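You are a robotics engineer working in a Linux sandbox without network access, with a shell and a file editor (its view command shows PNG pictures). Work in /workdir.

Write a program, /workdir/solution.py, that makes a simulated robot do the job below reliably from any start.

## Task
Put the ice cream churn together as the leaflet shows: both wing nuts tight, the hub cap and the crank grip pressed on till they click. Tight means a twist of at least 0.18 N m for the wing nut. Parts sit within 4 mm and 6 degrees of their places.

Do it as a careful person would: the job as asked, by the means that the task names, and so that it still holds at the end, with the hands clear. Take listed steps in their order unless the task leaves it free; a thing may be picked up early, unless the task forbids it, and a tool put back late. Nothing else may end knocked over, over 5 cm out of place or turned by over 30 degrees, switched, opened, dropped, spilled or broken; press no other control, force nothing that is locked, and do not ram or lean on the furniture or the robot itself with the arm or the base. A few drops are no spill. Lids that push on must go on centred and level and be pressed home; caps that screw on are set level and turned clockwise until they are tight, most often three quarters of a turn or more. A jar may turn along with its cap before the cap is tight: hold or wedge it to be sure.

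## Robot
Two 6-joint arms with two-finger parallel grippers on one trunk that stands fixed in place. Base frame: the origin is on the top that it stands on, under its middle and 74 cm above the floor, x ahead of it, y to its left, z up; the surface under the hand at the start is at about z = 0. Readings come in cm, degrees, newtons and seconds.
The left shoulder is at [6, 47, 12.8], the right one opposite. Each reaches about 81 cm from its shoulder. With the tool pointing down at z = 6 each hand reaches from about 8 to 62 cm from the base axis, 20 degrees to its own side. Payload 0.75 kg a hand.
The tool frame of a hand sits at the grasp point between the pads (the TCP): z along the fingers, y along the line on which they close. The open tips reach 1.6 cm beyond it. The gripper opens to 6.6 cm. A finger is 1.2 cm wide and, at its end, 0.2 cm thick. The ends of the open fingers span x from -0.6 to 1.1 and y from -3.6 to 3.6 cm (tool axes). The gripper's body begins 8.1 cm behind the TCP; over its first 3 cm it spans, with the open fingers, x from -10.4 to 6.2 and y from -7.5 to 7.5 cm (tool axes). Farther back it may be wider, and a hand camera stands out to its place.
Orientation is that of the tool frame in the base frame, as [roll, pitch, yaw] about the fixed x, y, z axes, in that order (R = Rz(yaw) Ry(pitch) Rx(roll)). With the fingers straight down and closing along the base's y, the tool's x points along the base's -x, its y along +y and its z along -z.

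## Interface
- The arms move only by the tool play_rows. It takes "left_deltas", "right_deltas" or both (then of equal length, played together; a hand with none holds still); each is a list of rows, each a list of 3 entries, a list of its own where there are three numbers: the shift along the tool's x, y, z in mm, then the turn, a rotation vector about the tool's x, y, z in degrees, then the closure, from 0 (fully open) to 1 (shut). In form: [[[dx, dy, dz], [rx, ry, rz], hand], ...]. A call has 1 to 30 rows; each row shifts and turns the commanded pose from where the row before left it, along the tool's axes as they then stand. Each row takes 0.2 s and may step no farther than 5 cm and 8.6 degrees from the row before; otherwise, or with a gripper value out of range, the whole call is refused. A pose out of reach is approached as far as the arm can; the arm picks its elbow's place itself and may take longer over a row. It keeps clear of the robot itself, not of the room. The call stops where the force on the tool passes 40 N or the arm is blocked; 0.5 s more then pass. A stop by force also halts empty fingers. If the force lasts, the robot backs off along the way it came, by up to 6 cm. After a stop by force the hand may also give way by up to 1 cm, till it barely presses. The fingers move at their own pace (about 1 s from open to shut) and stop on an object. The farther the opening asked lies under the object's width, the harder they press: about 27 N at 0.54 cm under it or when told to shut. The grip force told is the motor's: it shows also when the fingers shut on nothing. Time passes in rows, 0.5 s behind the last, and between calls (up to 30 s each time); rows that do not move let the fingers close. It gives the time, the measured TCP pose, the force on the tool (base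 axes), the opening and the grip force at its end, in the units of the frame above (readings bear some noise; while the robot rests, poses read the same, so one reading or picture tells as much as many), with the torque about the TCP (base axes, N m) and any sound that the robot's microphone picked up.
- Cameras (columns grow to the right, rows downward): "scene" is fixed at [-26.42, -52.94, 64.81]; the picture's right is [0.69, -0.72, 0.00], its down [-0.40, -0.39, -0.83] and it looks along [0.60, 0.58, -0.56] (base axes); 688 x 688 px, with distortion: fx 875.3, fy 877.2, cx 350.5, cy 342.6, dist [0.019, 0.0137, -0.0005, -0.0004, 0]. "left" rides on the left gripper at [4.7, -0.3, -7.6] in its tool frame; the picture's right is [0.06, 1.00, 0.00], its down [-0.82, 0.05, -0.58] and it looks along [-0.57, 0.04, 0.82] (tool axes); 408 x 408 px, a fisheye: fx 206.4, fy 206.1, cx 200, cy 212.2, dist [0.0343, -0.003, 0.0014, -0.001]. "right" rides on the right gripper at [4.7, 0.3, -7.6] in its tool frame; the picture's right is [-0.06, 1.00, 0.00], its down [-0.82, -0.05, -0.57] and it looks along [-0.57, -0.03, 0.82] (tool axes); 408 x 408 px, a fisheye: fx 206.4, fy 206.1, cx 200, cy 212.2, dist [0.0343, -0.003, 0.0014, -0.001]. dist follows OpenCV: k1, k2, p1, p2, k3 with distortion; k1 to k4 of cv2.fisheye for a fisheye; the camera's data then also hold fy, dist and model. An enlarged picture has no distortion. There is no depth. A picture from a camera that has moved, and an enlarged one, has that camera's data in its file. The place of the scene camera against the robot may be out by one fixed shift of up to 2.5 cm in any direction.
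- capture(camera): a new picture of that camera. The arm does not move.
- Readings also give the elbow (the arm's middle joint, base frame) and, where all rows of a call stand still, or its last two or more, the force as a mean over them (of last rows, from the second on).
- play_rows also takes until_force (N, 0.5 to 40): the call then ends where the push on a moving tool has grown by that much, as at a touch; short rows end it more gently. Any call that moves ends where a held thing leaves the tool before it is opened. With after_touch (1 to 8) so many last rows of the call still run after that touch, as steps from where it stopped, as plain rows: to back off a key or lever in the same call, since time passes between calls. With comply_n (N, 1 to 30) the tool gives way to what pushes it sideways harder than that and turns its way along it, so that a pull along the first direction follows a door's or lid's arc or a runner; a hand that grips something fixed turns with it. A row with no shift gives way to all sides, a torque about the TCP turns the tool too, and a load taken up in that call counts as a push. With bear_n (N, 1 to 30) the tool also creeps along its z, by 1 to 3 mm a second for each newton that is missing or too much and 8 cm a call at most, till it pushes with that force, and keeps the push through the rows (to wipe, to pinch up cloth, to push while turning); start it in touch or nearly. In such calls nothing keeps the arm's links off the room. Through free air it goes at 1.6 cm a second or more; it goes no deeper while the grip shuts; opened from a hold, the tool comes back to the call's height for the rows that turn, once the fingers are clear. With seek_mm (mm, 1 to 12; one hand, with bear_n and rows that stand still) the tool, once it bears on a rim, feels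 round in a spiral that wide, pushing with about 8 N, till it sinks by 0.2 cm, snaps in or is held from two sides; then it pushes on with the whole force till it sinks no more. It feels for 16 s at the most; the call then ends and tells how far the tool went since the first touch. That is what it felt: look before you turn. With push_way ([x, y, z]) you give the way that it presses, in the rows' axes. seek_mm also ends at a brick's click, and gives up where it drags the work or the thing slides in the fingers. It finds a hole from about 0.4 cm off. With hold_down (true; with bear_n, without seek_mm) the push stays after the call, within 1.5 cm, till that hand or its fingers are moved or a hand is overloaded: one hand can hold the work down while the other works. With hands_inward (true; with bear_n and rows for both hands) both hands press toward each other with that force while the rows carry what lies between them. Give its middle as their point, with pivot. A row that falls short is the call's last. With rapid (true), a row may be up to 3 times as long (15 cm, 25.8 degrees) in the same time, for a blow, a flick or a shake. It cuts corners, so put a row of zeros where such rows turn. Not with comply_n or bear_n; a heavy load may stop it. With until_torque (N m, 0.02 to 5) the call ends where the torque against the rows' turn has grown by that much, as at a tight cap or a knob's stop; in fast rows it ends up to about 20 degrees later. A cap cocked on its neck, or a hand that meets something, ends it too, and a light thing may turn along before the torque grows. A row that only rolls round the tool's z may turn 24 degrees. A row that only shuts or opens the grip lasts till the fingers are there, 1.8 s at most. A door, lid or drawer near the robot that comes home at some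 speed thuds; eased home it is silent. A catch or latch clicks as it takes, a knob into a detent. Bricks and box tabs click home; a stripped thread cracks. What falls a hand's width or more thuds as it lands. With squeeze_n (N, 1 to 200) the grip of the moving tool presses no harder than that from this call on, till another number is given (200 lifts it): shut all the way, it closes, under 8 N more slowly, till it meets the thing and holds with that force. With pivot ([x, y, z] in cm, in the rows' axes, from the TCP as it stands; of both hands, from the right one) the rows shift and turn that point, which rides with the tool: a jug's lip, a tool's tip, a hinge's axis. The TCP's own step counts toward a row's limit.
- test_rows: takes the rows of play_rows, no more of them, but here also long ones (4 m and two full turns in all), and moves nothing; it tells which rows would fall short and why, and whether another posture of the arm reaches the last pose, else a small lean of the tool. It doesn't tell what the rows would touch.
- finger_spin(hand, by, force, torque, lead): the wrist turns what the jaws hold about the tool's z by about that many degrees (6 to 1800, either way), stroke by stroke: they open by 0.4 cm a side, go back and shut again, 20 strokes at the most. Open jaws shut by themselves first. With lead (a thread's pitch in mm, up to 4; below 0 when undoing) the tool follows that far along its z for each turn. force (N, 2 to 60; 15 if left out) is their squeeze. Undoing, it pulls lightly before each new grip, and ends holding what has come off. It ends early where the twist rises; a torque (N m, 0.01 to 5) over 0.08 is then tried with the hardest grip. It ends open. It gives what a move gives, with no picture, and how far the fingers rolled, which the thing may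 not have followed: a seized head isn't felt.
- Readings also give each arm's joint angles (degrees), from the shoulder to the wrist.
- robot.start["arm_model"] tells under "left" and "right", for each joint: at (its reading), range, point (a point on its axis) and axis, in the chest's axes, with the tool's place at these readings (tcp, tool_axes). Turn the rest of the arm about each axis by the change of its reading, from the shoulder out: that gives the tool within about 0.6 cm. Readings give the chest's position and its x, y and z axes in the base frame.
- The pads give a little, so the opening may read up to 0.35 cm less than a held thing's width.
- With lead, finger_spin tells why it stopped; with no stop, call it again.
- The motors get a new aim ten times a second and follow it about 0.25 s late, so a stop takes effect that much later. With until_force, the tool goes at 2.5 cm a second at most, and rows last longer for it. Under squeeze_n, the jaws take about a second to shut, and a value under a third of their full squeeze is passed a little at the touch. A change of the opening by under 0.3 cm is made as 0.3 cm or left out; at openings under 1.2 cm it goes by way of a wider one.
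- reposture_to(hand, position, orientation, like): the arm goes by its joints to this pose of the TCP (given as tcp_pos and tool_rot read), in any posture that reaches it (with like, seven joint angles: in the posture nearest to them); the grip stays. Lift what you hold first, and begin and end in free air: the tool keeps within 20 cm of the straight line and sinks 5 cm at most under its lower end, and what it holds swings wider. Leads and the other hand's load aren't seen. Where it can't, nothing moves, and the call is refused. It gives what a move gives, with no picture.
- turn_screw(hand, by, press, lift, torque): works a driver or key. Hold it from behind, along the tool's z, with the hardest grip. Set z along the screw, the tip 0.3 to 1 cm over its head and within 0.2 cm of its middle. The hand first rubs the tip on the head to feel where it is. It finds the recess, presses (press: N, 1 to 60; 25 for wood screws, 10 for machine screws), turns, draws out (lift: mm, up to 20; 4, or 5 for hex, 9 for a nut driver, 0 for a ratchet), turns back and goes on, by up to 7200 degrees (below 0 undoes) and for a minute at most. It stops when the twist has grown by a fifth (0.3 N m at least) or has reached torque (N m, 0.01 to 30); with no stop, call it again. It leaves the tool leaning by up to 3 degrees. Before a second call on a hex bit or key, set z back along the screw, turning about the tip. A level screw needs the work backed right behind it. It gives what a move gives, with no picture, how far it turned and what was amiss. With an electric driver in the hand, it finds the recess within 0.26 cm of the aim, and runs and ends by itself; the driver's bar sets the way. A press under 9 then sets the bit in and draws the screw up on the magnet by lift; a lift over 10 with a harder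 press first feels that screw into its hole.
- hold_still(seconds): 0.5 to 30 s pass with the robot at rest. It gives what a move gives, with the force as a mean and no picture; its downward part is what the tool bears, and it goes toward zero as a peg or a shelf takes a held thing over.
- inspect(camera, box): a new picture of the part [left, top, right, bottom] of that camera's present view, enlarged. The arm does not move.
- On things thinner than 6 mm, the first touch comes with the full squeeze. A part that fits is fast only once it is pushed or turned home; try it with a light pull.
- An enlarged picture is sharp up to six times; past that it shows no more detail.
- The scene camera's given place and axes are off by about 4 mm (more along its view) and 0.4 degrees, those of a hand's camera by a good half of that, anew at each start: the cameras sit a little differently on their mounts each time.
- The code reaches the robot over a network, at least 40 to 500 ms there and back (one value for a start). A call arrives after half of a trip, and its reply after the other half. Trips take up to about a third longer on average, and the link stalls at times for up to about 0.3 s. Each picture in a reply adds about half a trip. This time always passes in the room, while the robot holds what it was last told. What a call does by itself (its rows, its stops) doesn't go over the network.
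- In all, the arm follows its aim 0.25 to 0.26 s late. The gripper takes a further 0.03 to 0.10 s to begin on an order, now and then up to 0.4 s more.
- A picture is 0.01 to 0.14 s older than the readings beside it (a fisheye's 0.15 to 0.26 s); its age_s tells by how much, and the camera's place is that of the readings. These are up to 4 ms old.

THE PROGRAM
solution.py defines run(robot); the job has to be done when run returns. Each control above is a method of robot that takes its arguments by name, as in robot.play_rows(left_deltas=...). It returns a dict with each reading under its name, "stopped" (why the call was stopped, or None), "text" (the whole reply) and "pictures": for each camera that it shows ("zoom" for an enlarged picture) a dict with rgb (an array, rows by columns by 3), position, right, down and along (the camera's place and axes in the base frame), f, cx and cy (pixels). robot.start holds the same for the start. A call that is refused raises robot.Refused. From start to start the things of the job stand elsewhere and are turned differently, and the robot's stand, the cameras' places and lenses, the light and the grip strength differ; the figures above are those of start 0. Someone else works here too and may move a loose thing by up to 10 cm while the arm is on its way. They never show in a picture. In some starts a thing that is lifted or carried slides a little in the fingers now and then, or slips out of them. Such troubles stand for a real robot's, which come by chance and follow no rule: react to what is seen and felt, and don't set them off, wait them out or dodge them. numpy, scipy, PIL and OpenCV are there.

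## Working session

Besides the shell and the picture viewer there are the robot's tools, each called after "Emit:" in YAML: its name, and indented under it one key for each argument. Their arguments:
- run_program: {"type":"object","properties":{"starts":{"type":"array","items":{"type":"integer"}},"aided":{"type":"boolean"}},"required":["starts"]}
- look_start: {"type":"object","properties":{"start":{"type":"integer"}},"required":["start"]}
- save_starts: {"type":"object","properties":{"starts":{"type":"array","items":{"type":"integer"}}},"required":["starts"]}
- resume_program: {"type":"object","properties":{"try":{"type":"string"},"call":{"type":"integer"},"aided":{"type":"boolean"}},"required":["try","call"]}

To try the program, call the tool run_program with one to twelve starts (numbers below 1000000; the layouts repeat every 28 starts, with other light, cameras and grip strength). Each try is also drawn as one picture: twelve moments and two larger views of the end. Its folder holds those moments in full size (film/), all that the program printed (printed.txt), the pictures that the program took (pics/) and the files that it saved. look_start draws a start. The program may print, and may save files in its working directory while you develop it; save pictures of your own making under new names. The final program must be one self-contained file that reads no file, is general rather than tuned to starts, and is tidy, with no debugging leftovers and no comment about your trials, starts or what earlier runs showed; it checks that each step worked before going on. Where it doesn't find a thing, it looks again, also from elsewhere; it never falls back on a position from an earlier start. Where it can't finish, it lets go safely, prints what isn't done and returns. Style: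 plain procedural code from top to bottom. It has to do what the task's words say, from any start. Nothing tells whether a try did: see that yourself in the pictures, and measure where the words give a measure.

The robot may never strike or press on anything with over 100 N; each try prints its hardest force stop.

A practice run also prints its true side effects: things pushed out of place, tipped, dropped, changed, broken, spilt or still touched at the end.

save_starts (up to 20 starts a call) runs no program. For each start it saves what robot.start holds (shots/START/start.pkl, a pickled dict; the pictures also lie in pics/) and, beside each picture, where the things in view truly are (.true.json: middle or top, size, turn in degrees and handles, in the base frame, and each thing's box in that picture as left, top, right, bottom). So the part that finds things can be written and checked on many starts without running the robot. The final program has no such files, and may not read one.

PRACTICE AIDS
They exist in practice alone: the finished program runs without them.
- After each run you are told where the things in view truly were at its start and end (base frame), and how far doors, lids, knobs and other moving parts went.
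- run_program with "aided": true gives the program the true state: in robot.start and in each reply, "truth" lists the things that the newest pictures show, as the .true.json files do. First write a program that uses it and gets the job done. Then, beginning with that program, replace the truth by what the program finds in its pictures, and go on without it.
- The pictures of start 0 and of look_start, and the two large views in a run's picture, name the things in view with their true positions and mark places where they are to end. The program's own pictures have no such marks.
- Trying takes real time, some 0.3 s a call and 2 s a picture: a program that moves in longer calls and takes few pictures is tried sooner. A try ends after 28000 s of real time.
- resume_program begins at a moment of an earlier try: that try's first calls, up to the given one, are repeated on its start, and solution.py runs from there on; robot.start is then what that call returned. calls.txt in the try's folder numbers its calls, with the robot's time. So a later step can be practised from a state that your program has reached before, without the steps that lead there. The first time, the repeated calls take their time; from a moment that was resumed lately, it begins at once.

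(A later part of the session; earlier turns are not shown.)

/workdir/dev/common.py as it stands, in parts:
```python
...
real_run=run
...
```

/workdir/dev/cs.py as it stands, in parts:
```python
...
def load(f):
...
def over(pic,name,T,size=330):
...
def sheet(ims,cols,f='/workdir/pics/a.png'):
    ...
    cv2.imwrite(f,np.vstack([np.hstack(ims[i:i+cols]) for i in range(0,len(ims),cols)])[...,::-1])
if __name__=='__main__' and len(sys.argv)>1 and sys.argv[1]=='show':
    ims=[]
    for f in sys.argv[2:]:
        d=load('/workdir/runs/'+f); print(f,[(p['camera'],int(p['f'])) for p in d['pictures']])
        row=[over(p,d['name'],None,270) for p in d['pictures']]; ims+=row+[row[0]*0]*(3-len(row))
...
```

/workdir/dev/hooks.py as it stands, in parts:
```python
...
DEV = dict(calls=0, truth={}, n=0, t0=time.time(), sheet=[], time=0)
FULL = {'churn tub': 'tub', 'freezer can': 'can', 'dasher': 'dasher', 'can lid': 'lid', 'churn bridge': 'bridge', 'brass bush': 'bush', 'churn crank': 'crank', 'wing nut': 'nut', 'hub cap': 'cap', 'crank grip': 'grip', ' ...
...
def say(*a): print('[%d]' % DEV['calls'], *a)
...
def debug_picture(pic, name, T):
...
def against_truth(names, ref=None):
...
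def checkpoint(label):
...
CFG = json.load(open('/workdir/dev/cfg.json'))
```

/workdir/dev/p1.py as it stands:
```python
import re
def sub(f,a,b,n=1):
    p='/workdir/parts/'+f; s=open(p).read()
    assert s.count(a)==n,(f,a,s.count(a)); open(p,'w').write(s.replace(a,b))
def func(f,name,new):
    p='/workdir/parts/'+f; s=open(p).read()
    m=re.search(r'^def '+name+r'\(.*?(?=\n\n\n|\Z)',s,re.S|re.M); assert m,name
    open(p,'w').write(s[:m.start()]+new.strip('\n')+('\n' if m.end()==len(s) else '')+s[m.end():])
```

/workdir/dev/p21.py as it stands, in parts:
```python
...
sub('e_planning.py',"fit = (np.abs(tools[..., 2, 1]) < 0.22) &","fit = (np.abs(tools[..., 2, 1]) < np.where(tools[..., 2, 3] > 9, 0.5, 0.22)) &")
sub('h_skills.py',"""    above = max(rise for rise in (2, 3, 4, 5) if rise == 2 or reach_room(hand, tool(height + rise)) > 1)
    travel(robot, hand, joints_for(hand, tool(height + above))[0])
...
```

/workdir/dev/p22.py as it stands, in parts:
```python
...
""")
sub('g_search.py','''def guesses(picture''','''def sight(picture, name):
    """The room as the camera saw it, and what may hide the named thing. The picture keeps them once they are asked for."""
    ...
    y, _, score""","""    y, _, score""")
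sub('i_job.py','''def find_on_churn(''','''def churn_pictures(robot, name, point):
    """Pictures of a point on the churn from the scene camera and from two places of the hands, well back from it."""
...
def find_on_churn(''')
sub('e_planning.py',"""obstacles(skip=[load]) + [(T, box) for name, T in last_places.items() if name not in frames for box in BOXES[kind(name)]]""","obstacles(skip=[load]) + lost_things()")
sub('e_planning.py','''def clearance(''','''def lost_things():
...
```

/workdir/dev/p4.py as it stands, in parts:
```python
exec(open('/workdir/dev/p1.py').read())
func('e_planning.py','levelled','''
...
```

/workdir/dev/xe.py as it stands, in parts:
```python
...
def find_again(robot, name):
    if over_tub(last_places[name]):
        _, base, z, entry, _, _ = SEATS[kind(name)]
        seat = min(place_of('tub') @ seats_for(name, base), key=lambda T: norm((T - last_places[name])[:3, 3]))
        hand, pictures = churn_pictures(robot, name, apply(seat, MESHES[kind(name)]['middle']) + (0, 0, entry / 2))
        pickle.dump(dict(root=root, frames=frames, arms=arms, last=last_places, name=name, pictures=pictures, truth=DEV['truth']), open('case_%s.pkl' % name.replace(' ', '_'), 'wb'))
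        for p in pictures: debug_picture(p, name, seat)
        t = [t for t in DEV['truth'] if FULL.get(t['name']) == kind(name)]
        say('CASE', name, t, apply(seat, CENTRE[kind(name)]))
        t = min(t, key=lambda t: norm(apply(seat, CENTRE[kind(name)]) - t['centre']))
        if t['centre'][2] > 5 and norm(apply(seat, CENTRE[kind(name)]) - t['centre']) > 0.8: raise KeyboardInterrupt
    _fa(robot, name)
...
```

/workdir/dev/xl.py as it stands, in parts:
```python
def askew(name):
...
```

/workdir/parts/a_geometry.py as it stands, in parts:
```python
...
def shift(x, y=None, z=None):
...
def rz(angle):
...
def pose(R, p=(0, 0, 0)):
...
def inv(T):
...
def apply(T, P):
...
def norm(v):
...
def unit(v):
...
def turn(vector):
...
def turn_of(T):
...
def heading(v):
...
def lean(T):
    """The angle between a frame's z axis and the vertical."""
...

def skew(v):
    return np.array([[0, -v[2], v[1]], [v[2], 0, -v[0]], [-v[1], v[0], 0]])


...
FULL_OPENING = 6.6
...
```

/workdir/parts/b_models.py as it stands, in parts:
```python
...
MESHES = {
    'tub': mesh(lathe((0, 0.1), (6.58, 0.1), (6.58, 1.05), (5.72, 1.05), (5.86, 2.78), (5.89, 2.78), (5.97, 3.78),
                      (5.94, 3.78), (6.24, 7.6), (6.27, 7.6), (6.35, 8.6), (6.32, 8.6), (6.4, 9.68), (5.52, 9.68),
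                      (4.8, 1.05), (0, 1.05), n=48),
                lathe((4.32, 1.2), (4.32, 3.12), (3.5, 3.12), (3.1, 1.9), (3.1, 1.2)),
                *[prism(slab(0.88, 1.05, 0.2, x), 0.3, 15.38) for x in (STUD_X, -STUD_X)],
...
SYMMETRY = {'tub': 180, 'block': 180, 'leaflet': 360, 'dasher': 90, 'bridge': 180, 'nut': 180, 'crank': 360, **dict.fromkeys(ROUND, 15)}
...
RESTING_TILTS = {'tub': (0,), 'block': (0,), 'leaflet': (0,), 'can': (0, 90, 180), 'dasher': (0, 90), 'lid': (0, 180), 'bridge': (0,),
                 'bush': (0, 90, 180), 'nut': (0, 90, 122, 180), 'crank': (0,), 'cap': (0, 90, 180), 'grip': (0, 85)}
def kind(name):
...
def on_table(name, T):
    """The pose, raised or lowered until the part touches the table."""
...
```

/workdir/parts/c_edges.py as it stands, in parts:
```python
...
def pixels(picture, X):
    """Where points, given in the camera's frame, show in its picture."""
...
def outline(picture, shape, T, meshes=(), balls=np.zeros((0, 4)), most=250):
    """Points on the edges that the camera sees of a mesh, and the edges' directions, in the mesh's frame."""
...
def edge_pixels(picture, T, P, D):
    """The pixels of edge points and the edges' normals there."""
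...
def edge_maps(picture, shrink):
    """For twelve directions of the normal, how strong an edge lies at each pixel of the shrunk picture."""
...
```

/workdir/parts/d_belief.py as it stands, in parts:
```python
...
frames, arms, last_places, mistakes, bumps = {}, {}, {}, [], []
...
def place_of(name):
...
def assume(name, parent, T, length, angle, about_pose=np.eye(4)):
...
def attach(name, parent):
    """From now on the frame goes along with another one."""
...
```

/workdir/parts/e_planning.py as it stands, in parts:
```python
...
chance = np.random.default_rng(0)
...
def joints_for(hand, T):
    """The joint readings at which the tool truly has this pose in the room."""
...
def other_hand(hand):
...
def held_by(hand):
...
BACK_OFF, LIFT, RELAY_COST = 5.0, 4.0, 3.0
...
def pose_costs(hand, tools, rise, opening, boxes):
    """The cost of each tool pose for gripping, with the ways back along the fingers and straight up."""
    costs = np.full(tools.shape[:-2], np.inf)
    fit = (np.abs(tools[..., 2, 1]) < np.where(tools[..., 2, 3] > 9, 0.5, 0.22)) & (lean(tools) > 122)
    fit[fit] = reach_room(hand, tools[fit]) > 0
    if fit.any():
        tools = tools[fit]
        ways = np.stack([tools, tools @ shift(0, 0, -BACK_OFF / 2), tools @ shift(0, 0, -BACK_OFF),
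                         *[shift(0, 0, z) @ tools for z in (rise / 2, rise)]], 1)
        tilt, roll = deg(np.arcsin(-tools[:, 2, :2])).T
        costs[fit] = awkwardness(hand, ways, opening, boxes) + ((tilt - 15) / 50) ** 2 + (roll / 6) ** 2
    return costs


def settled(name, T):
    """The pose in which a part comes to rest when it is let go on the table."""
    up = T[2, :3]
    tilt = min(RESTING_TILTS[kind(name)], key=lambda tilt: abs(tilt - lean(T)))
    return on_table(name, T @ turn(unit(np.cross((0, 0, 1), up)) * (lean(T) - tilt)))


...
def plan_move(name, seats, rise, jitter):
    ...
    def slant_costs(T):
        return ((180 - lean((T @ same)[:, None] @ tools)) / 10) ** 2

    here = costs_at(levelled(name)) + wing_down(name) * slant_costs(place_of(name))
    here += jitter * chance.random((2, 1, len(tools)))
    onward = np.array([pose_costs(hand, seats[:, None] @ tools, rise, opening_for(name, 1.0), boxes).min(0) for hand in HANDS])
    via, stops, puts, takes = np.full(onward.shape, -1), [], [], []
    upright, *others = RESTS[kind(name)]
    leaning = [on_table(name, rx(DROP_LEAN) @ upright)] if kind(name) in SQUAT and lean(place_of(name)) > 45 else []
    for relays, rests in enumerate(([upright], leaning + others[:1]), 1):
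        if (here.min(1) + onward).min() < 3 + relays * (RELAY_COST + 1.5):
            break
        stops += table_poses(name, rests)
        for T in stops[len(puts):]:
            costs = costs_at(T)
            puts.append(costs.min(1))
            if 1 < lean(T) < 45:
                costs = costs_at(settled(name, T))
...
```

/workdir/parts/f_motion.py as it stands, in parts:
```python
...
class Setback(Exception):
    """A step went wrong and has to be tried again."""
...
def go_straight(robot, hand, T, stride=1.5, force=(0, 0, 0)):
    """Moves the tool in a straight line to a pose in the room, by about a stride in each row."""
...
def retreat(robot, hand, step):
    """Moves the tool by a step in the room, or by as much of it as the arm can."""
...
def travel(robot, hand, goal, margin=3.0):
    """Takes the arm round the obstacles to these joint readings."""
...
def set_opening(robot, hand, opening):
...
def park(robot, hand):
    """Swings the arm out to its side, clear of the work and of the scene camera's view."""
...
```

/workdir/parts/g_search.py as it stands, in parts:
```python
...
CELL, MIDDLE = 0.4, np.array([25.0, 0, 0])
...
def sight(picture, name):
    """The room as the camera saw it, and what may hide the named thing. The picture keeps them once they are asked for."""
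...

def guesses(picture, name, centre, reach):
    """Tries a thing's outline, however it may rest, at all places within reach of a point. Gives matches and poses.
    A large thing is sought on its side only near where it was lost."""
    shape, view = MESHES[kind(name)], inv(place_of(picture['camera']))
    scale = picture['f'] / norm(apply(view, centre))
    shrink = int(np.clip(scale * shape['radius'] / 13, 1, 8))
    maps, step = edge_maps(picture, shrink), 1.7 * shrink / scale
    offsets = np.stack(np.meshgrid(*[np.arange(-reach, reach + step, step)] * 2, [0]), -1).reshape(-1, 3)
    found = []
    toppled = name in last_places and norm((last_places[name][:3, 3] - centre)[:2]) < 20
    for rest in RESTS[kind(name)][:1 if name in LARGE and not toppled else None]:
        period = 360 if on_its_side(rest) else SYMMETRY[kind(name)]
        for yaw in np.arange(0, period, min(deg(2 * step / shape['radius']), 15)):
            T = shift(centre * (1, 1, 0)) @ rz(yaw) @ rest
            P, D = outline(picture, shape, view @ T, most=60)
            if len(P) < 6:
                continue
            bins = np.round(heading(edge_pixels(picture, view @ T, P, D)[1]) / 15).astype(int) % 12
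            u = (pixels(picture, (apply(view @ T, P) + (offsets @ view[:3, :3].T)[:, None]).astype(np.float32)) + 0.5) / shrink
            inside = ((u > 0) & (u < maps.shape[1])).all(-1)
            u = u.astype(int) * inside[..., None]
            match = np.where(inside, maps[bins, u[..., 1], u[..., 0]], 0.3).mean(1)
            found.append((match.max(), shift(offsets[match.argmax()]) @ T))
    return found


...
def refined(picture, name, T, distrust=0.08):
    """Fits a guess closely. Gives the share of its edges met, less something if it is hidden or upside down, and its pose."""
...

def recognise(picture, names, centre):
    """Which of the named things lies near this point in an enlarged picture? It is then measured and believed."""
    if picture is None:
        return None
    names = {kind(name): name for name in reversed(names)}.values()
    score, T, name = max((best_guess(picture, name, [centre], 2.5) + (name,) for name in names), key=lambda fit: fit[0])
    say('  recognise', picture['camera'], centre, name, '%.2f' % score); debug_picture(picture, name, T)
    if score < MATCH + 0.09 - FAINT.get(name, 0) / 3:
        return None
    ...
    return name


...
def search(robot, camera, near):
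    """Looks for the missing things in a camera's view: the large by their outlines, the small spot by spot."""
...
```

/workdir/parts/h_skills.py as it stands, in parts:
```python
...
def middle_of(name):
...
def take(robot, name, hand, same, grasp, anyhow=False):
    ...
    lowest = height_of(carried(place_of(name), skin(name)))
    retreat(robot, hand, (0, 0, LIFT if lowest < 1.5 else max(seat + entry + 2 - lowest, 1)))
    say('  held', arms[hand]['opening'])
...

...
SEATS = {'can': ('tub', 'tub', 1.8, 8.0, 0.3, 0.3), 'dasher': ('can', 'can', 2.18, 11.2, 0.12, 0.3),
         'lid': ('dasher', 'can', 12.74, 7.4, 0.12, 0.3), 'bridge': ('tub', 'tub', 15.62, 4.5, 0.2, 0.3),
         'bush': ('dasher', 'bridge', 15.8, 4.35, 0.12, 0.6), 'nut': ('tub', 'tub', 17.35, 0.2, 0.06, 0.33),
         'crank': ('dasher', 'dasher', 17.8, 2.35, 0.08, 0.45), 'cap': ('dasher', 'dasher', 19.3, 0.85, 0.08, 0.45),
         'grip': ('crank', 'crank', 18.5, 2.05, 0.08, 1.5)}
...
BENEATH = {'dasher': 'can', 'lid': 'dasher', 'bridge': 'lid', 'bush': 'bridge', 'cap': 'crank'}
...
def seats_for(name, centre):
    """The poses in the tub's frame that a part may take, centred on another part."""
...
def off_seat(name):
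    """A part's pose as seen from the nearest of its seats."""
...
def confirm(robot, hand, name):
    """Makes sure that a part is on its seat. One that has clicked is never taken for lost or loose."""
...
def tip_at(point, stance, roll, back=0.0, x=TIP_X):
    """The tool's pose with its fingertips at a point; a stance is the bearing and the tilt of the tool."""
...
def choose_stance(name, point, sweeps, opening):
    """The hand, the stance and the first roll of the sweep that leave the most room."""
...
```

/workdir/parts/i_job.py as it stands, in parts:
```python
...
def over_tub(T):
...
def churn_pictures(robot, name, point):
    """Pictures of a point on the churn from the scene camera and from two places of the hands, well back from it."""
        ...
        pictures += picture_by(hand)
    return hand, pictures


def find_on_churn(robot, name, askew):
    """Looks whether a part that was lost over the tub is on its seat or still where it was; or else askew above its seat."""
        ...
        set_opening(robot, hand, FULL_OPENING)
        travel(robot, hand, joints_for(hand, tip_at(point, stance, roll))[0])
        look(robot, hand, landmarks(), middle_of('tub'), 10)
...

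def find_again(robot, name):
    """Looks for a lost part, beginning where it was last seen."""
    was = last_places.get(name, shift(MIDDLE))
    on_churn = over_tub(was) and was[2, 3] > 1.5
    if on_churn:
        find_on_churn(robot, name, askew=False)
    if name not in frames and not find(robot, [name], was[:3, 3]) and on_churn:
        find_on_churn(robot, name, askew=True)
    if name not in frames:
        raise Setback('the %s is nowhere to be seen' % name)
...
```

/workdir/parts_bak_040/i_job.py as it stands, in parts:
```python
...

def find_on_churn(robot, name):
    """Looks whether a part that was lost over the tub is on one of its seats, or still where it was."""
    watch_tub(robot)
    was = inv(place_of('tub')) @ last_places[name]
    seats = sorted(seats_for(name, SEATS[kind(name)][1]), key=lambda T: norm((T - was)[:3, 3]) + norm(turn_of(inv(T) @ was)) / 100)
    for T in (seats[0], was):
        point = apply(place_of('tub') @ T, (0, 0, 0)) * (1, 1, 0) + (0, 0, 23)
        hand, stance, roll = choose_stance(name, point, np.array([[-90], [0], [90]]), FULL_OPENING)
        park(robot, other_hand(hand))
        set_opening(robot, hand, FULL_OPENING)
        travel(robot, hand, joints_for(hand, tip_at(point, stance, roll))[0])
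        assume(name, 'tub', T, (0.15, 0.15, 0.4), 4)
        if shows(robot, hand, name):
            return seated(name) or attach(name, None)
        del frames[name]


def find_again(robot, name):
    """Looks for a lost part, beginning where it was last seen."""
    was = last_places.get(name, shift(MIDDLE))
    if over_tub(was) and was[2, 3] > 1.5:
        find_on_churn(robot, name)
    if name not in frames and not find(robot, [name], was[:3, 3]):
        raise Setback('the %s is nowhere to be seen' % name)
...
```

```bash
cd /workdir; cat dev/lib.py; cat > dev/t6.py <<'E'
exec(open('/workdir/dev/cs.py').read().split("if __name__")[0])
def rough_places(pictures, name, T, offsets):
    """How well a part's outline matches in all the pictures, for each of many shifts from the pose T."""
    shape, total = MESHES[kind(name)], 0
    for picture in pictures:
        view, blockers = sight(picture, name)
        P, D = outline(picture, shape, view @ T, *blockers, most=70)
        if len(P) < 12:
            total = total + 0.3
            continue
        maps = edge_maps(picture, 3)
        bins = np.round(heading(edge_pixels(picture, view @ T, P, D)[1]) / 15).astype(int) % 12
        u = (pixels(picture, (apply(view @ T, P) + (offsets @ view[:3, :3].T)[:, None]).astype(np.float32)) + 0.5) / 3
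        inside = ((u > 0) & (u < maps.shape[1])).all(-1)
        u = u.astype(int) * inside[..., None]
        total = total + np.where(inside, maps[bins, u[..., 1], u[..., 0]], 0.3).mean(1)
    return total / len(pictures)
for f in sorted(glob.glob('/workdir/runs/043_*/case_*.pkl')):
    d=load(f); name=d['name']; pics=d['pictures']
    _, base, z, entry, _, _ = SEATS[kind(name)]
    seat = min(place_of('tub') @ seats_for(name, base), key=lambda T: norm((T - last_places[name])[:3, 3])+norm(turn_of(inv(T)@last_places[name]))/100)
    t0=time.time(); s=rough_places(pics,name,seat,np.zeros((1,3))); t1=time.time(); s=rough_places(pics,name,seat,np.zeros((1,3))); t2=time.time(); rough_places(pics,name,seat,np.zeros((1000,3))); t3=time.time()
    r=[refined(p,name,seat,0)[0] for p in pics]; t4=time.time()
    print(f[14:],[(p['camera'],int(p['f']),len(p['rgb'])) for p in pics],s,np.array(r),'%.3f %.3f %.3f %.3f'%(t1-t0,t2-t1,t3-t2,t4-t3))
E
python dev/t6.py
```

```text
import glob
exec(''.join(open(f).read() for f in sorted(glob.glob('/workdir/parts/*.py')))+open('/workdir/dev/hooks.py').read())
sys.path.insert(0,'/workdir'); import mont
def load_start(s):
    st=pickle.load(open(f'/workdir/shots/{s}/start.pkl','rb')); th=[]
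    for c in ('scene','left','right'):
        for t in json.load(open(f'/workdir/shots/{s}/pics/000_{c}.true.json'))['things']:
            if not any(t['centre']==u['centre'] for u in th): th.append(t)
    return st,th
043_start84/case_bridge.pkl [('scene', 2043, 688), ('left camera', 210, 408), ('right camera', 229, 408)] [0.51] [0.32 0.43 0.64] 0.055 0.012 0.020 0.101
043_start84/case_can.pkl [('scene', 2736, 688), ('left camera', 274, 408), ('right camera', 272, 408)] [0.9] [0.78 0.79 0.74] 0.047 0.011 0.019 0.106
043_start84/case_lid.pkl [('scene', 3713, 688), ('right camera', 390, 408), ('left camera', 378, 408)] [0.61] [0.24 0.33 0.38] 0.049 0.013 0.021 0.120
043_start85/case_bridge.pkl [('scene', 2864, 688), ('right camera', 232, 408), ('left camera', 232, 408)] [0.61] [0.57 0.57 0.51] 0.050 0.013 0.021 0.102
043_start85/case_lid.pkl [('scene', 5234, 688), ('right camera', 401, 408), ('left camera', 418, 408)] [0.64] [0.34 0.38 0.31] 0.049 0.013 0.020 0.116
043_start86/case_bridge.pkl [('scene', 2641, 688), ('left camera', 225, 408), ('right camera', 230, 408)] [0.42] [0.18 0.36 0.38] 0.046 0.012 0.019 0.099
043_start87/case_bridge.pkl [('scene', 4121, 688), ('right camera', 231, 408), ('left camera', 239, 408)] [0.5] [0.36 0.8  0.81] 0.047 0.013 0.021 0.110
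043_start87/case_can.pkl [('scene', 5415, 688), ('left camera', 294, 408), ('right camera', 291, 408)] [0.9] [0.82 0.8  0.78] 0.045 0.011 0.018 0.106
043_start88/case_bridge.pkl [('scene', 2247, 688), ('right camera', 230, 408), ('left camera', 223, 408)] [0.38] [0.15 0.29 0.31] 0.047 0.013 0.021 0.111
043_start88/case_can.pkl [('scene', 3015, 688), ('right camera', 300, 408), ('left camera', 290, 408)] [0.9] [0.81 0.76 0.8 ] 0.045 0.011 0.020 0.112
043_start88/case_dasher.pkl [('scene', 2332, 688), ('right camera', 234, 408), ('left camera', 230, 408)] [0.66] [0.72 0.41 0.53] 0.048 0.013 0.020 0.134
043_start89/case_dasher.pkl [('scene', 2857, 688), ('right camera', 226, 408), ('left camera', 238, 408)] [0.4] [0.23 0.28 0.32] 0.046 0.012 0.018 0.136
```

```bash
cd /workdir; for f in runs/0{3[5-9],40,41}_*/log.txt; do awk -v f=$f '/\] plan /{p=$0; n=0; s=""} /lined|sink|caught/{s="low"} /pic .*left camera|pic .*right camera/{n++} /left the tool/ && /^\[/{print substr(f,6,12), p, "pics since plan", n, s}' $f; done | cut -c1-120
```

```text
035_start12/  pics since plan 50 low
036_start58/ [769] plan crank left tilt 10 None pics since plan 4 
036_start65/ [519] plan second nut left tilt -54 None pics since plan 38 low
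040_start63/ [83] plan can left tilt 10 None pics since plan 4 
040_start67/ [135] plan can left tilt 10 None pics since plan 8 low
040_start69/ [802] plan crank right tilt 20 None pics since plan 6 
040_start70/ [530] plan dasher left tilt 28 None pics since plan 6 
041_start60/ [203] plan bridge right tilt 28 None pics since plan 8 
041_start81/ [73] plan can left tilt 10 None pics since plan 6 
```

```bash
cd /workdir; cat > dev/t6.py <<'E'
exec(open('/workdir/dev/cs.py').read().split("if __name__")[0])
def edge_matches(picture, T, P, D, offsets, shrink, view):
    maps = edge_maps(picture, shrink)
    bins = np.round(heading(edge_pixels(picture, view @ T, P, D)[1]) / 15).astype(int) % 12
    u = (pixels(picture, (apply(view @ T, P) + (offsets @ view[:3, :3].T)[:, None]).astype(np.float32)) + 0.5) / shrink
    inside = ((u > 0) & (u < maps.shape[1])).all(-1)
    u = u.astype(int) * inside[..., None]
    return np.where(inside, maps[bins, u[..., 1], u[..., 0]], 0.3).mean(1)

def jolted(pictures, name, T, length, angle):
    shape = MESHES[kind(name)]
    middle = shift(apply(T, shape['middle']))
    T = middle @ turn(chance.normal(0, angle, 3)) @ inv(middle) @ T
    offsets, matches = chance.normal(0, length, (300, 3)) * chance.random((300, 1)), 0
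    for picture in pictures:
        view, blockers = sight(picture, name)
        P, D = outline(picture, shape, view @ T, *blockers, most=70)
        shrink = int(np.clip(picture['f'] / norm((view @ T)[:3, 3]) * length / 5, 1, 8))
        matches = matches + (edge_matches(picture, T, P, D, offsets, shrink, view) if len(P) > 12 else 0.3 + 0 * offsets[:, 0])
    return matches.max() / len(pictures), shift(offsets[matches.argmax()]) @ T

def search_churn(pictures, name, seat):
    entry = SEATS[kind(name)][3]
    spin = SYMMETRY[kind(name)] * (name != 'bridge')
    poses = [shift(0, 0, chance.uniform(0, entry + 1)) @ seat @ rz(chance.uniform(0, spin)) for _ in range(150)] + [seat] * 10
    for length, angle, keep, tries in STAGES:
        fits = sorted((max((jolted(pictures, name, T, length, np.array(angle) * chance.random()) for _ in range(tries)), key=lambda f: f[0]) for T in poses), key=lambda f: -f[0])
        poses = []
        for m, T in fits:
            if len(poses) < keep and all(norm((T - U)[:3, 3]) > 0.6 or lean(inv(T) @ U) > 10 for U in poses): poses.append(T)
    return sorted(((np.mean([refined(p, name, T, 0.001)[0] for p in pictures]), T) for T in poses), key=lambda f: -f[0])
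STAGES = ((2.0, 25, 40, 3), (1.2, 14, 20, 8), (0.7, 8, 12, 15), (0.4, 5, 8, 15), (0.25, 3, 6, 15))
ims=[]
for f in sorted(glob.glob('/workdir/runs/04[3-9]_*/case_*.pkl'))[int(sys.argv[1])::2]:
    d=load(f); name=d['name']; pics=d['pictures']
    _, base, z, entry, _, _ = SEATS[kind(name)]
    seat = min(place_of('tub') @ seats_for(name, base), key=lambda T: norm((T - last_places[name])[:3, 3])+norm(turn_of(inv(T)@last_places[name]))/100)
    t0=time.time(); R=search_churn(pics,name,seat)
    t=[t for t in DEV['truth'] if FULL.get(t['name'])==kind(name)]
    print(f[14:],'%.0f s'%(time.time()-t0),[(x['centre'],x['tilt']) for x in t])
    for s,T in R[:3]: print('    %.2f'%s,apply(T,CENTRE[kind(name)]),'%.0f'%lean(T),np.array([refined(p,name,T,0.001)[0] for p in pics]))
    ims+=[over(p,name,R[0][1],270) for p in pics]
sheet(ims,6,'/workdir/pics/a%s.png'%sys.argv[1])
E
(python dev/t6.py 0 > /tmp/o0 & python dev/t6.py 1 > /tmp/o1; wait; cat /tmp/o0 /tmp/o1)
```

```text
043_start84/case_bridge.pkl 19 s [([18.5, 3.5, 17.7], 37)]
    0.75 [18.25  3.72 17.7 ] 39 [0.74 0.81 0.69]
    0.56 [18.39  3.97 16.7 ] 6 [0.47 0.55 0.67]
    0.54 [18.17  3.61 17.11] 14 [0.45 0.55 0.62]
043_start84/case_lid.pkl 18 s [([9.5, 6.8, 1.2], 180)]
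    0.30 [18.01  3.53 13.82] 3 [0.25 0.33 0.33]
    0.25 [18.14  3.71 11.98] 40 [0.26 0.19 0.31]
    0.25 [18.18  3.22 11.79] 45 [0.17 0.23 0.34]
043_start85/case_lid.pkl 19 s [([41.1, 0.9, 1.8], 17)]
    0.34 [30.39 10.3  14.14] 9 [0.36 0.27 0.38]
    0.32 [30.35 10.32 13.73] 3 [0.3  0.36 0.31]
    0.30 [30.67 10.46 11.81] 42 [0.25 0.31 0.34]
043_start87/case_bridge.pkl 21 s [([29.7, 1.1, 18.2], 0)]
    0.82 [29.78  1.33 18.1 ] 3 [0.84 0.81 0.82]
    0.77 [29.8   1.41 18.23] 12 [0.83 0.69 0.77]
    0.76 [30.03  1.97 17.45] 9 [0.69 0.78 0.81]
043_start88/case_bridge.pkl 18 s [([19.7, 5.1, 0.6], 180)]
    0.57 [36.44  1.86 18.59] 46 [0.59 0.63 0.49]
    0.44 [31.94  0.39 23.55] 45 [0.59 0.47 0.26]
    0.37 [37.25  2.21 20.85] 3 [0.45 0.3  0.34]
043_start88/case_dasher.pkl 20 s [([29.4, 5.1, 11.2], 0)]
    0.53 [29.75  5.11 11.21] 1 [0.72 0.38 0.49]
    0.38 [29.93  5.01 12.74] 5 [0.35 0.38 0.42]
    0.36 [29.62  5.39 12.61] 4 [0.28 0.38 0.42]
043_start84/case_can.pkl 19 s [([18.2, 3.6, 7.6], 0)]
    0.77 [17.86  3.77  7.63] 1 [0.78 0.78 0.74]
    0.76 [18.63  3.95  7.65] 8 [0.78 0.78 0.73]
    0.34 [14.16 -0.66 12.46] 5 [0.43 0.33 0.27]
043_start85/case_bridge.pkl 17 s [([30.3, 10.4, 17.8], 40)]
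    0.80 [29.8  10.32 17.71] 38 [0.82 0.76 0.81]
    0.67 [29.9  10.35 17.5 ] 23 [0.61 0.64 0.75]
    0.55 [29.8  10.35 17.73] 6 [0.63 0.56 0.45]
043_start86/case_bridge.pkl 19 s [([27.4, 25.7, 15.9], 18)]
    0.78 [27.13 25.41 15.85] 20 [0.81 0.76 0.76]
    0.60 [26.68 25.43 15.83] 34 [0.46 0.67 0.66]
    0.60 [27.19 25.37 16.54] 36 [0.47 0.67 0.64]
043_start87/case_can.pkl 18 s [([29.8, 0.8, 7.6], 0)]
    0.80 [29.82  1.1   7.61] 0 [0.82 0.8  0.77]
    0.79 [30.1   1.61  7.83] 5 [0.82 0.8  0.76]
    0.78 [30.46  0.19  7.58] 10 [0.81 0.75 0.77]
043_start88/case_can.pkl 15 s [([29.4, 5.1, 7.6], 0)]
    0.79 [29.9   5.15  7.6 ] 1 [0.81 0.77 0.79]
043_start89/case_dasher.pkl 20 s [([47.3, -8.5, 2.3], 88)]
    0.34 [ 32.45 -21.03  11.73] 4 [0.29 0.38 0.35]
    0.33 [ 32.25 -22.5   13.83] 8 [0.36 0.38 0.25]
    0.32 [ 32.52 -22.24  13.21] 4 [0.33 0.4  0.24]
```

```bash
cd /workdir; cat > dev/p23.py <<'E'
exec(open('/workdir/dev/p1.py').read())
sub('g_search.py','''def guesses(picture''','''def matches_at(picture, view, T, P, D, offsets, shrink):
    """How well the edge points of a thing at the pose T match the shrunk picture, for each of many shifts in the room."""
    maps = edge_maps(picture, shrink)
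    bins = np.round(heading(edge_pixels(picture, view @ T, P, D)[1]) / 15).astype(int) % 12
    u = (pixels(picture, (apply(view @ T, P) + (offsets @ view[:3, :3].T)[:, None]).astype(np.float32)) + 0.5) / shrink
    inside = ((u > 0) & (u < maps.shape[1])).all(-1)
    u = u.astype(int) * inside[..., None]
    return np.where(inside, maps[bins, u[..., 1], u[..., 0]], 0.3).mean(1)


def guesses(picture''')
sub('g_search.py','''    maps, step = edge_maps(picture, shrink), 1.7 * shrink / scale
''','''    step = 1.7 * shrink / scale
''')
sub('g_search.py','''            if len(P) < 6:
                continue
            bins = np.round(heading(edge_pixels(picture, view @ T, P, D)[1]) / 15).astype(int) % 12
            u = (pixels(picture, (apply(view @ T, P) + (offsets @ view[:3, :3].T)[:, None]).astype(np.float32)) + 0.5) / shrink
            inside = ((u > 0) & (u < maps.shape[1])).all(-1)
            u = u.astype(int) * inside[..., None]
            match = np.where(inside, maps[bins, u[..., 1], u[..., 0]], 0.3).mean(1)
            found.append((match.max(), shift(offsets[match.argmax()]) @ T))
''','''            if len(P) >= 6:
                match = matches_at(picture, view, T, P, D, offsets, shrink)
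                found.append((match.max(), shift(offsets[match.argmax()]) @ T))
''')
sub('g_search.py','''def recognise(''','''def jolted(pictures, name, T, length, angle):
    """Turns a guess at random and then shifts it to where it matches several pictures best. Gives the match and the pose."""
    shape = MESHES[kind(name)]
    middle = shift(apply(T, shape['middle']))
    T = middle @ turn(chance.normal(0, angle * chance.random(), 3)) @ inv(middle) @ T
    offsets, match = chance.normal(0, length, (300, 3)) * chance.random((300, 1)), np.zeros(300)
    for picture in pictures:
        view, blockers = sight(picture, name)
        P, D = outline(picture, shape, view @ T, *blockers, most=70)
        shrink = int(np.clip(picture['f'] / norm((view @ T)[:3, 3]) * length / 5, 1, 8))
        match += matches_at(picture, view, T, P, D, offsets, shrink) if len(P) > 12 else 0.3
    return match.max() / len(pictures), shift(offsets[match.argmax()]) @ T


def free_fit(pictures, name, poses):
    """Finds a part that may lie any way, by jolting many guesses less and less and keeping the best that are unlike."""
    for length, angle, tries, kept in ((2, 25, 3, 40), (1.2, 14, 8, 20), (0.7, 8, 15, 12), (0.4, 5, 15, 8), (0.25, 3, 15, 6)):
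        fits = [max((jolted(pictures, name, T, length, angle) for _ in range(tries)), key=lambda fit: fit[0]) for T in poses]
        poses = []
        for _, T in sorted(fits, key=lambda fit: -fit[0]):
            if len(poses) < kept and all(norm((T - U)[:3, 3]) > 0.6 or lean(inv(T) @ U) > 10 for U in poses):
                poses.append(T)
    return max(((np.mean([refined(picture, name, T)[0] for picture in pictures]), T) for T in poses), key=lambda fit: fit[0])


def recognise(''')
func('i_job.py','find_on_churn','''
def find_on_churn(robot, name):
    """Looks whether a part that was lost over the tub has come to rest on the churn, on its seat or askew."""
    _, base, _, entry, _, _ = SEATS[kind(name)]
    was = last_places[name]
    seat = min(place_of('tub') @ seats_for(name, base), key=lambda T: norm((T - was)[:3, 3]) + norm(turn_of(inv(T) @ was)) / 100)
    hand, pictures = churn_pictures(robot, name, apply(seat, MESHES[kind(name)]['middle']) + (0, 0, entry / 2))
    above_seat = shift(0, 0, chance.uniform(0, entry + 1, 100)) @ seat @ rz(chance.uniform(0, SYMMETRY[kind(name)], 100))
    below_hand = shift(0, 0, chance.uniform(min(seat[2, 3] - 3 - was[2, 3], 0), 0, 60)) @ was
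    score, T = free_fit(pictures, name, [*above_seat, *below_hand, *[seat] * 10])
    say('  on churn?', name, score, (inv(seat) @ T)[:3, 3], lean(T)); against_truth([name]); [debug_picture(p, name, T) for p in pictures]
    assume(name, 'tub', inv(place_of('tub')) @ T, 0.25, 3)
    if score > 0.45 and norm(off_seat(name)[:3, 3]) < 1 and lean(T) < 12:
        hand, stance, roll = choose_stance(name, T[:3, 3] * (1, 1, 0) + (0, 0, 24), np.array([[-90], [0], [90]]), FULL_OPENING)
        park(robot, other_hand(hand))
        set_opening(robot, hand, FULL_OPENING)
        travel(robot, hand, joints_for(hand, tip_at(T[:3, 3] * (1, 1, 0) + (0, 0, 24), stance, roll))[0])
        confirm(robot, hand, name)
    elif score > 0.65:
        attach(name, None)
    else:
        del frames[name]
''')
func('i_job.py','find_again','''
def find_again(robot, name):
    """Looks for a lost part, beginning where it was last seen."""
    was = last_places.get(name, shift(MIDDLE))
    if over_tub(was) and was[2, 3] > 1.5:
        find_on_churn(robot, name)
    if name not in frames and not find(robot, [name], was[:3, 3]):
        raise Setback('the %s is nowhere to be seen' % name)
''')
sub('i_job.py','''    hand, pictures = churn_pictures(''','''    pictures = churn_pictures(''')
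sub('i_job.py','''    return hand, pictures
''','''    return pictures
''')
sub('i_job.py','''        hand, stance, roll = choose_stance(name, T[:3, 3] * (1, 1, 0) + (0, 0, 24), np.array([[-90], [0], [90]]), FULL_OPENING)
''','''        point = T[:3, 3] * (1, 1, 0) + (0, 0, 24)
        hand, stance, roll = choose_stance(name, point, np.array([[-90], [0], [90]]), FULL_OPENING)
''')
sub('i_job.py',"tip_at(T[:3, 3] * (1, 1, 0) + (0, 0, 24), stance, roll)","tip_at(point, stance, roll)")
sub('e_planning.py','> 9, 0.5, 0.22','> 9, 0.7, 0.22')
sub('e_planning.py','''def settled(name, T):
    """The pose in which a part comes to rest when it is let go on the table."""
    up = T[2, :3]
    tilt = min(RESTING_TILTS[kind(name)], key=lambda tilt: abs(tilt - lean(T)))
    return on_table(name, T @ turn(unit(np.cross((0, 0, 1), up)) * (lean(T) - tilt)))
''','''def settled(name, T):
    """The pose in which a part comes to rest when it is let go on the table."""
    return on_table(name, leaning(T, min(RESTING_TILTS[kind(name)], key=lambda tilt: abs(tilt - lean(T)))))
''')
sub('a_geometry.py','''def skew(v):''','''def leaning(T, tilt):
    """The pose, tipped by the shortest way until it leans by this angle."""
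    return T @ turn(unit(np.cross((0, 0, 1), T[2, :3])) * (lean(T) - tilt))


def skew(v):''')
sub('e_planning.py',"    leaning = [on_table","    aslant = [on_table")
sub('e_planning.py',"leaning + others[:1]","aslant + others[:1]")
sub('h_skills.py','''    retreat(robot, hand, (0, 0, LIFT if lowest''','''    if lowest > 1.5 and 10 < lean(place_of(name)) < 50:
        go_straight(robot, hand, shift(0, 0, 0.5) @ leaning(place_of(name), 0) @ inv(frames[name]['pose']))
    retreat(robot, hand, (0, 0, LIFT if lowest''')
E
python dev/p23.py
cat > dev/xd.py <<'E'
# practice: lets parts fall on purpose. CFG['drops'] = {start: [[part, moment], ...]}; moment: lift, way, above
START = int(os.getcwd().split('start')[-1].split('_')[0])
rng = np.random.default_rng(START)
DROPS = [tuple(d) for d in CFG.get('drops', {}).get(str(START), CFG.get('all', []))]
def drop(robot, hand, name, moment):
    if (name, moment) in DROPS:
        DROPS.remove((name, moment))
        if moment == 'above':
            go_straight(robot, hand, shift(*rng.normal(0, 0.4, 2), 0.8) @ place_of(hand))
        say('DROP', name, moment, middle_of(name), 'lean %.0f' % lean(place_of(name)), 'tub', place_of('tub')[:2, 3])
        set_opening(robot, hand, min(arms[hand]['opening'] + 0.5, 6.6)); set_opening(robot, hand, 0)
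        DEV['dropped'] = name
        raise Setback('dropped on purpose')
_take = take
def take(robot, name, hand, *a, **k):
    _take(robot, name, hand, *a, **k); drop(robot, hand, name, 'lift')
_follow = follow
def follow(robot, hand, way, *a):
    if (held_by(hand), 'way') in DROPS and sys._getframe(1).f_code.co_name == 'travel':
        _follow(robot, hand, way[:int(rng.uniform(0.05, 1) * len(way)) + 1]); drop(robot, hand, held_by(hand), 'way')
    return _follow(robot, hand, way, *a)
_line_up = line_up
def line_up(robot, hand, *a):
    drop(robot, hand, held_by(hand), 'above'); _line_up(robot, hand, *a)
_find = find
def find(robot, names, near):
    r = _find(robot, names, near)
    if len(names) == 1:
        say('FOUND' if r else 'NOTFOUND', names, [(t['centre'], t['yaw'], t['tilt']) for t in DEV['truth'] if FULL.get(t['name']) == kind(names[0])], (middle_of(names[0]), lean(place_of(names[0]))) if r else '')
        DEV['nf'] = DEV.get('nf', 0) + (not r)
        if DEV['nf'] > 1: checkpoint('lost'); raise KeyboardInterrupt
    return r
_do = do_step
def do_step(robot, name):
    if not DROPS and name not in BENEATH.values() or not DROPS and DEV.get('extra'): return False
    if not DROPS: DEV['extra'] = True
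    return _do(robot, name)
ATTEMPTS = 7
_sd = screw_down
def screw_down(robot, name):
    if not CFG.get('noscrew'): _sd(robot, name)
def main(robot):
    try: real_run(robot)
    except KeyboardInterrupt: pass
E
cat > dev/sumd.py <<'E'
import sys,glob,re
for d in sorted(glob.glob('/workdir/runs/'+sys.argv[1]+'_*'),key=lambda d:int(d.split('start')[-1])):
    print('==',d.split('/')[-1]); last=''
    for l in open(d+'/log.txt').read().split('\n'):
        m=re.match(r'\[(\d+)\]',l)
        if m: last=m.group(1)
        if 'on purpose' in l: continue
        if l.startswith('Setback'): print('  ',last,l[17:110])
        elif re.search('DROP|FOUND|on churn|Error|line \d+, in',l): print('  ',l[:170].replace('array',''))
        elif '] plan ' in l and '-p' in sys.argv: print('  ',l[:70])
        elif re.search('checkpoint .* done',l): print('   OK',l.split('checkpoint ')[1].split(' done')[0])
E
python build.py xd 'all=[["can","way"],["dasher","way"],["lid","way"],["bridge","way"],["bush","way"],["first nut","way"],["crank","way"],["cap","way"],["grip","way"]]' noscrew=1
```

```text
built xd 2378 lines
```

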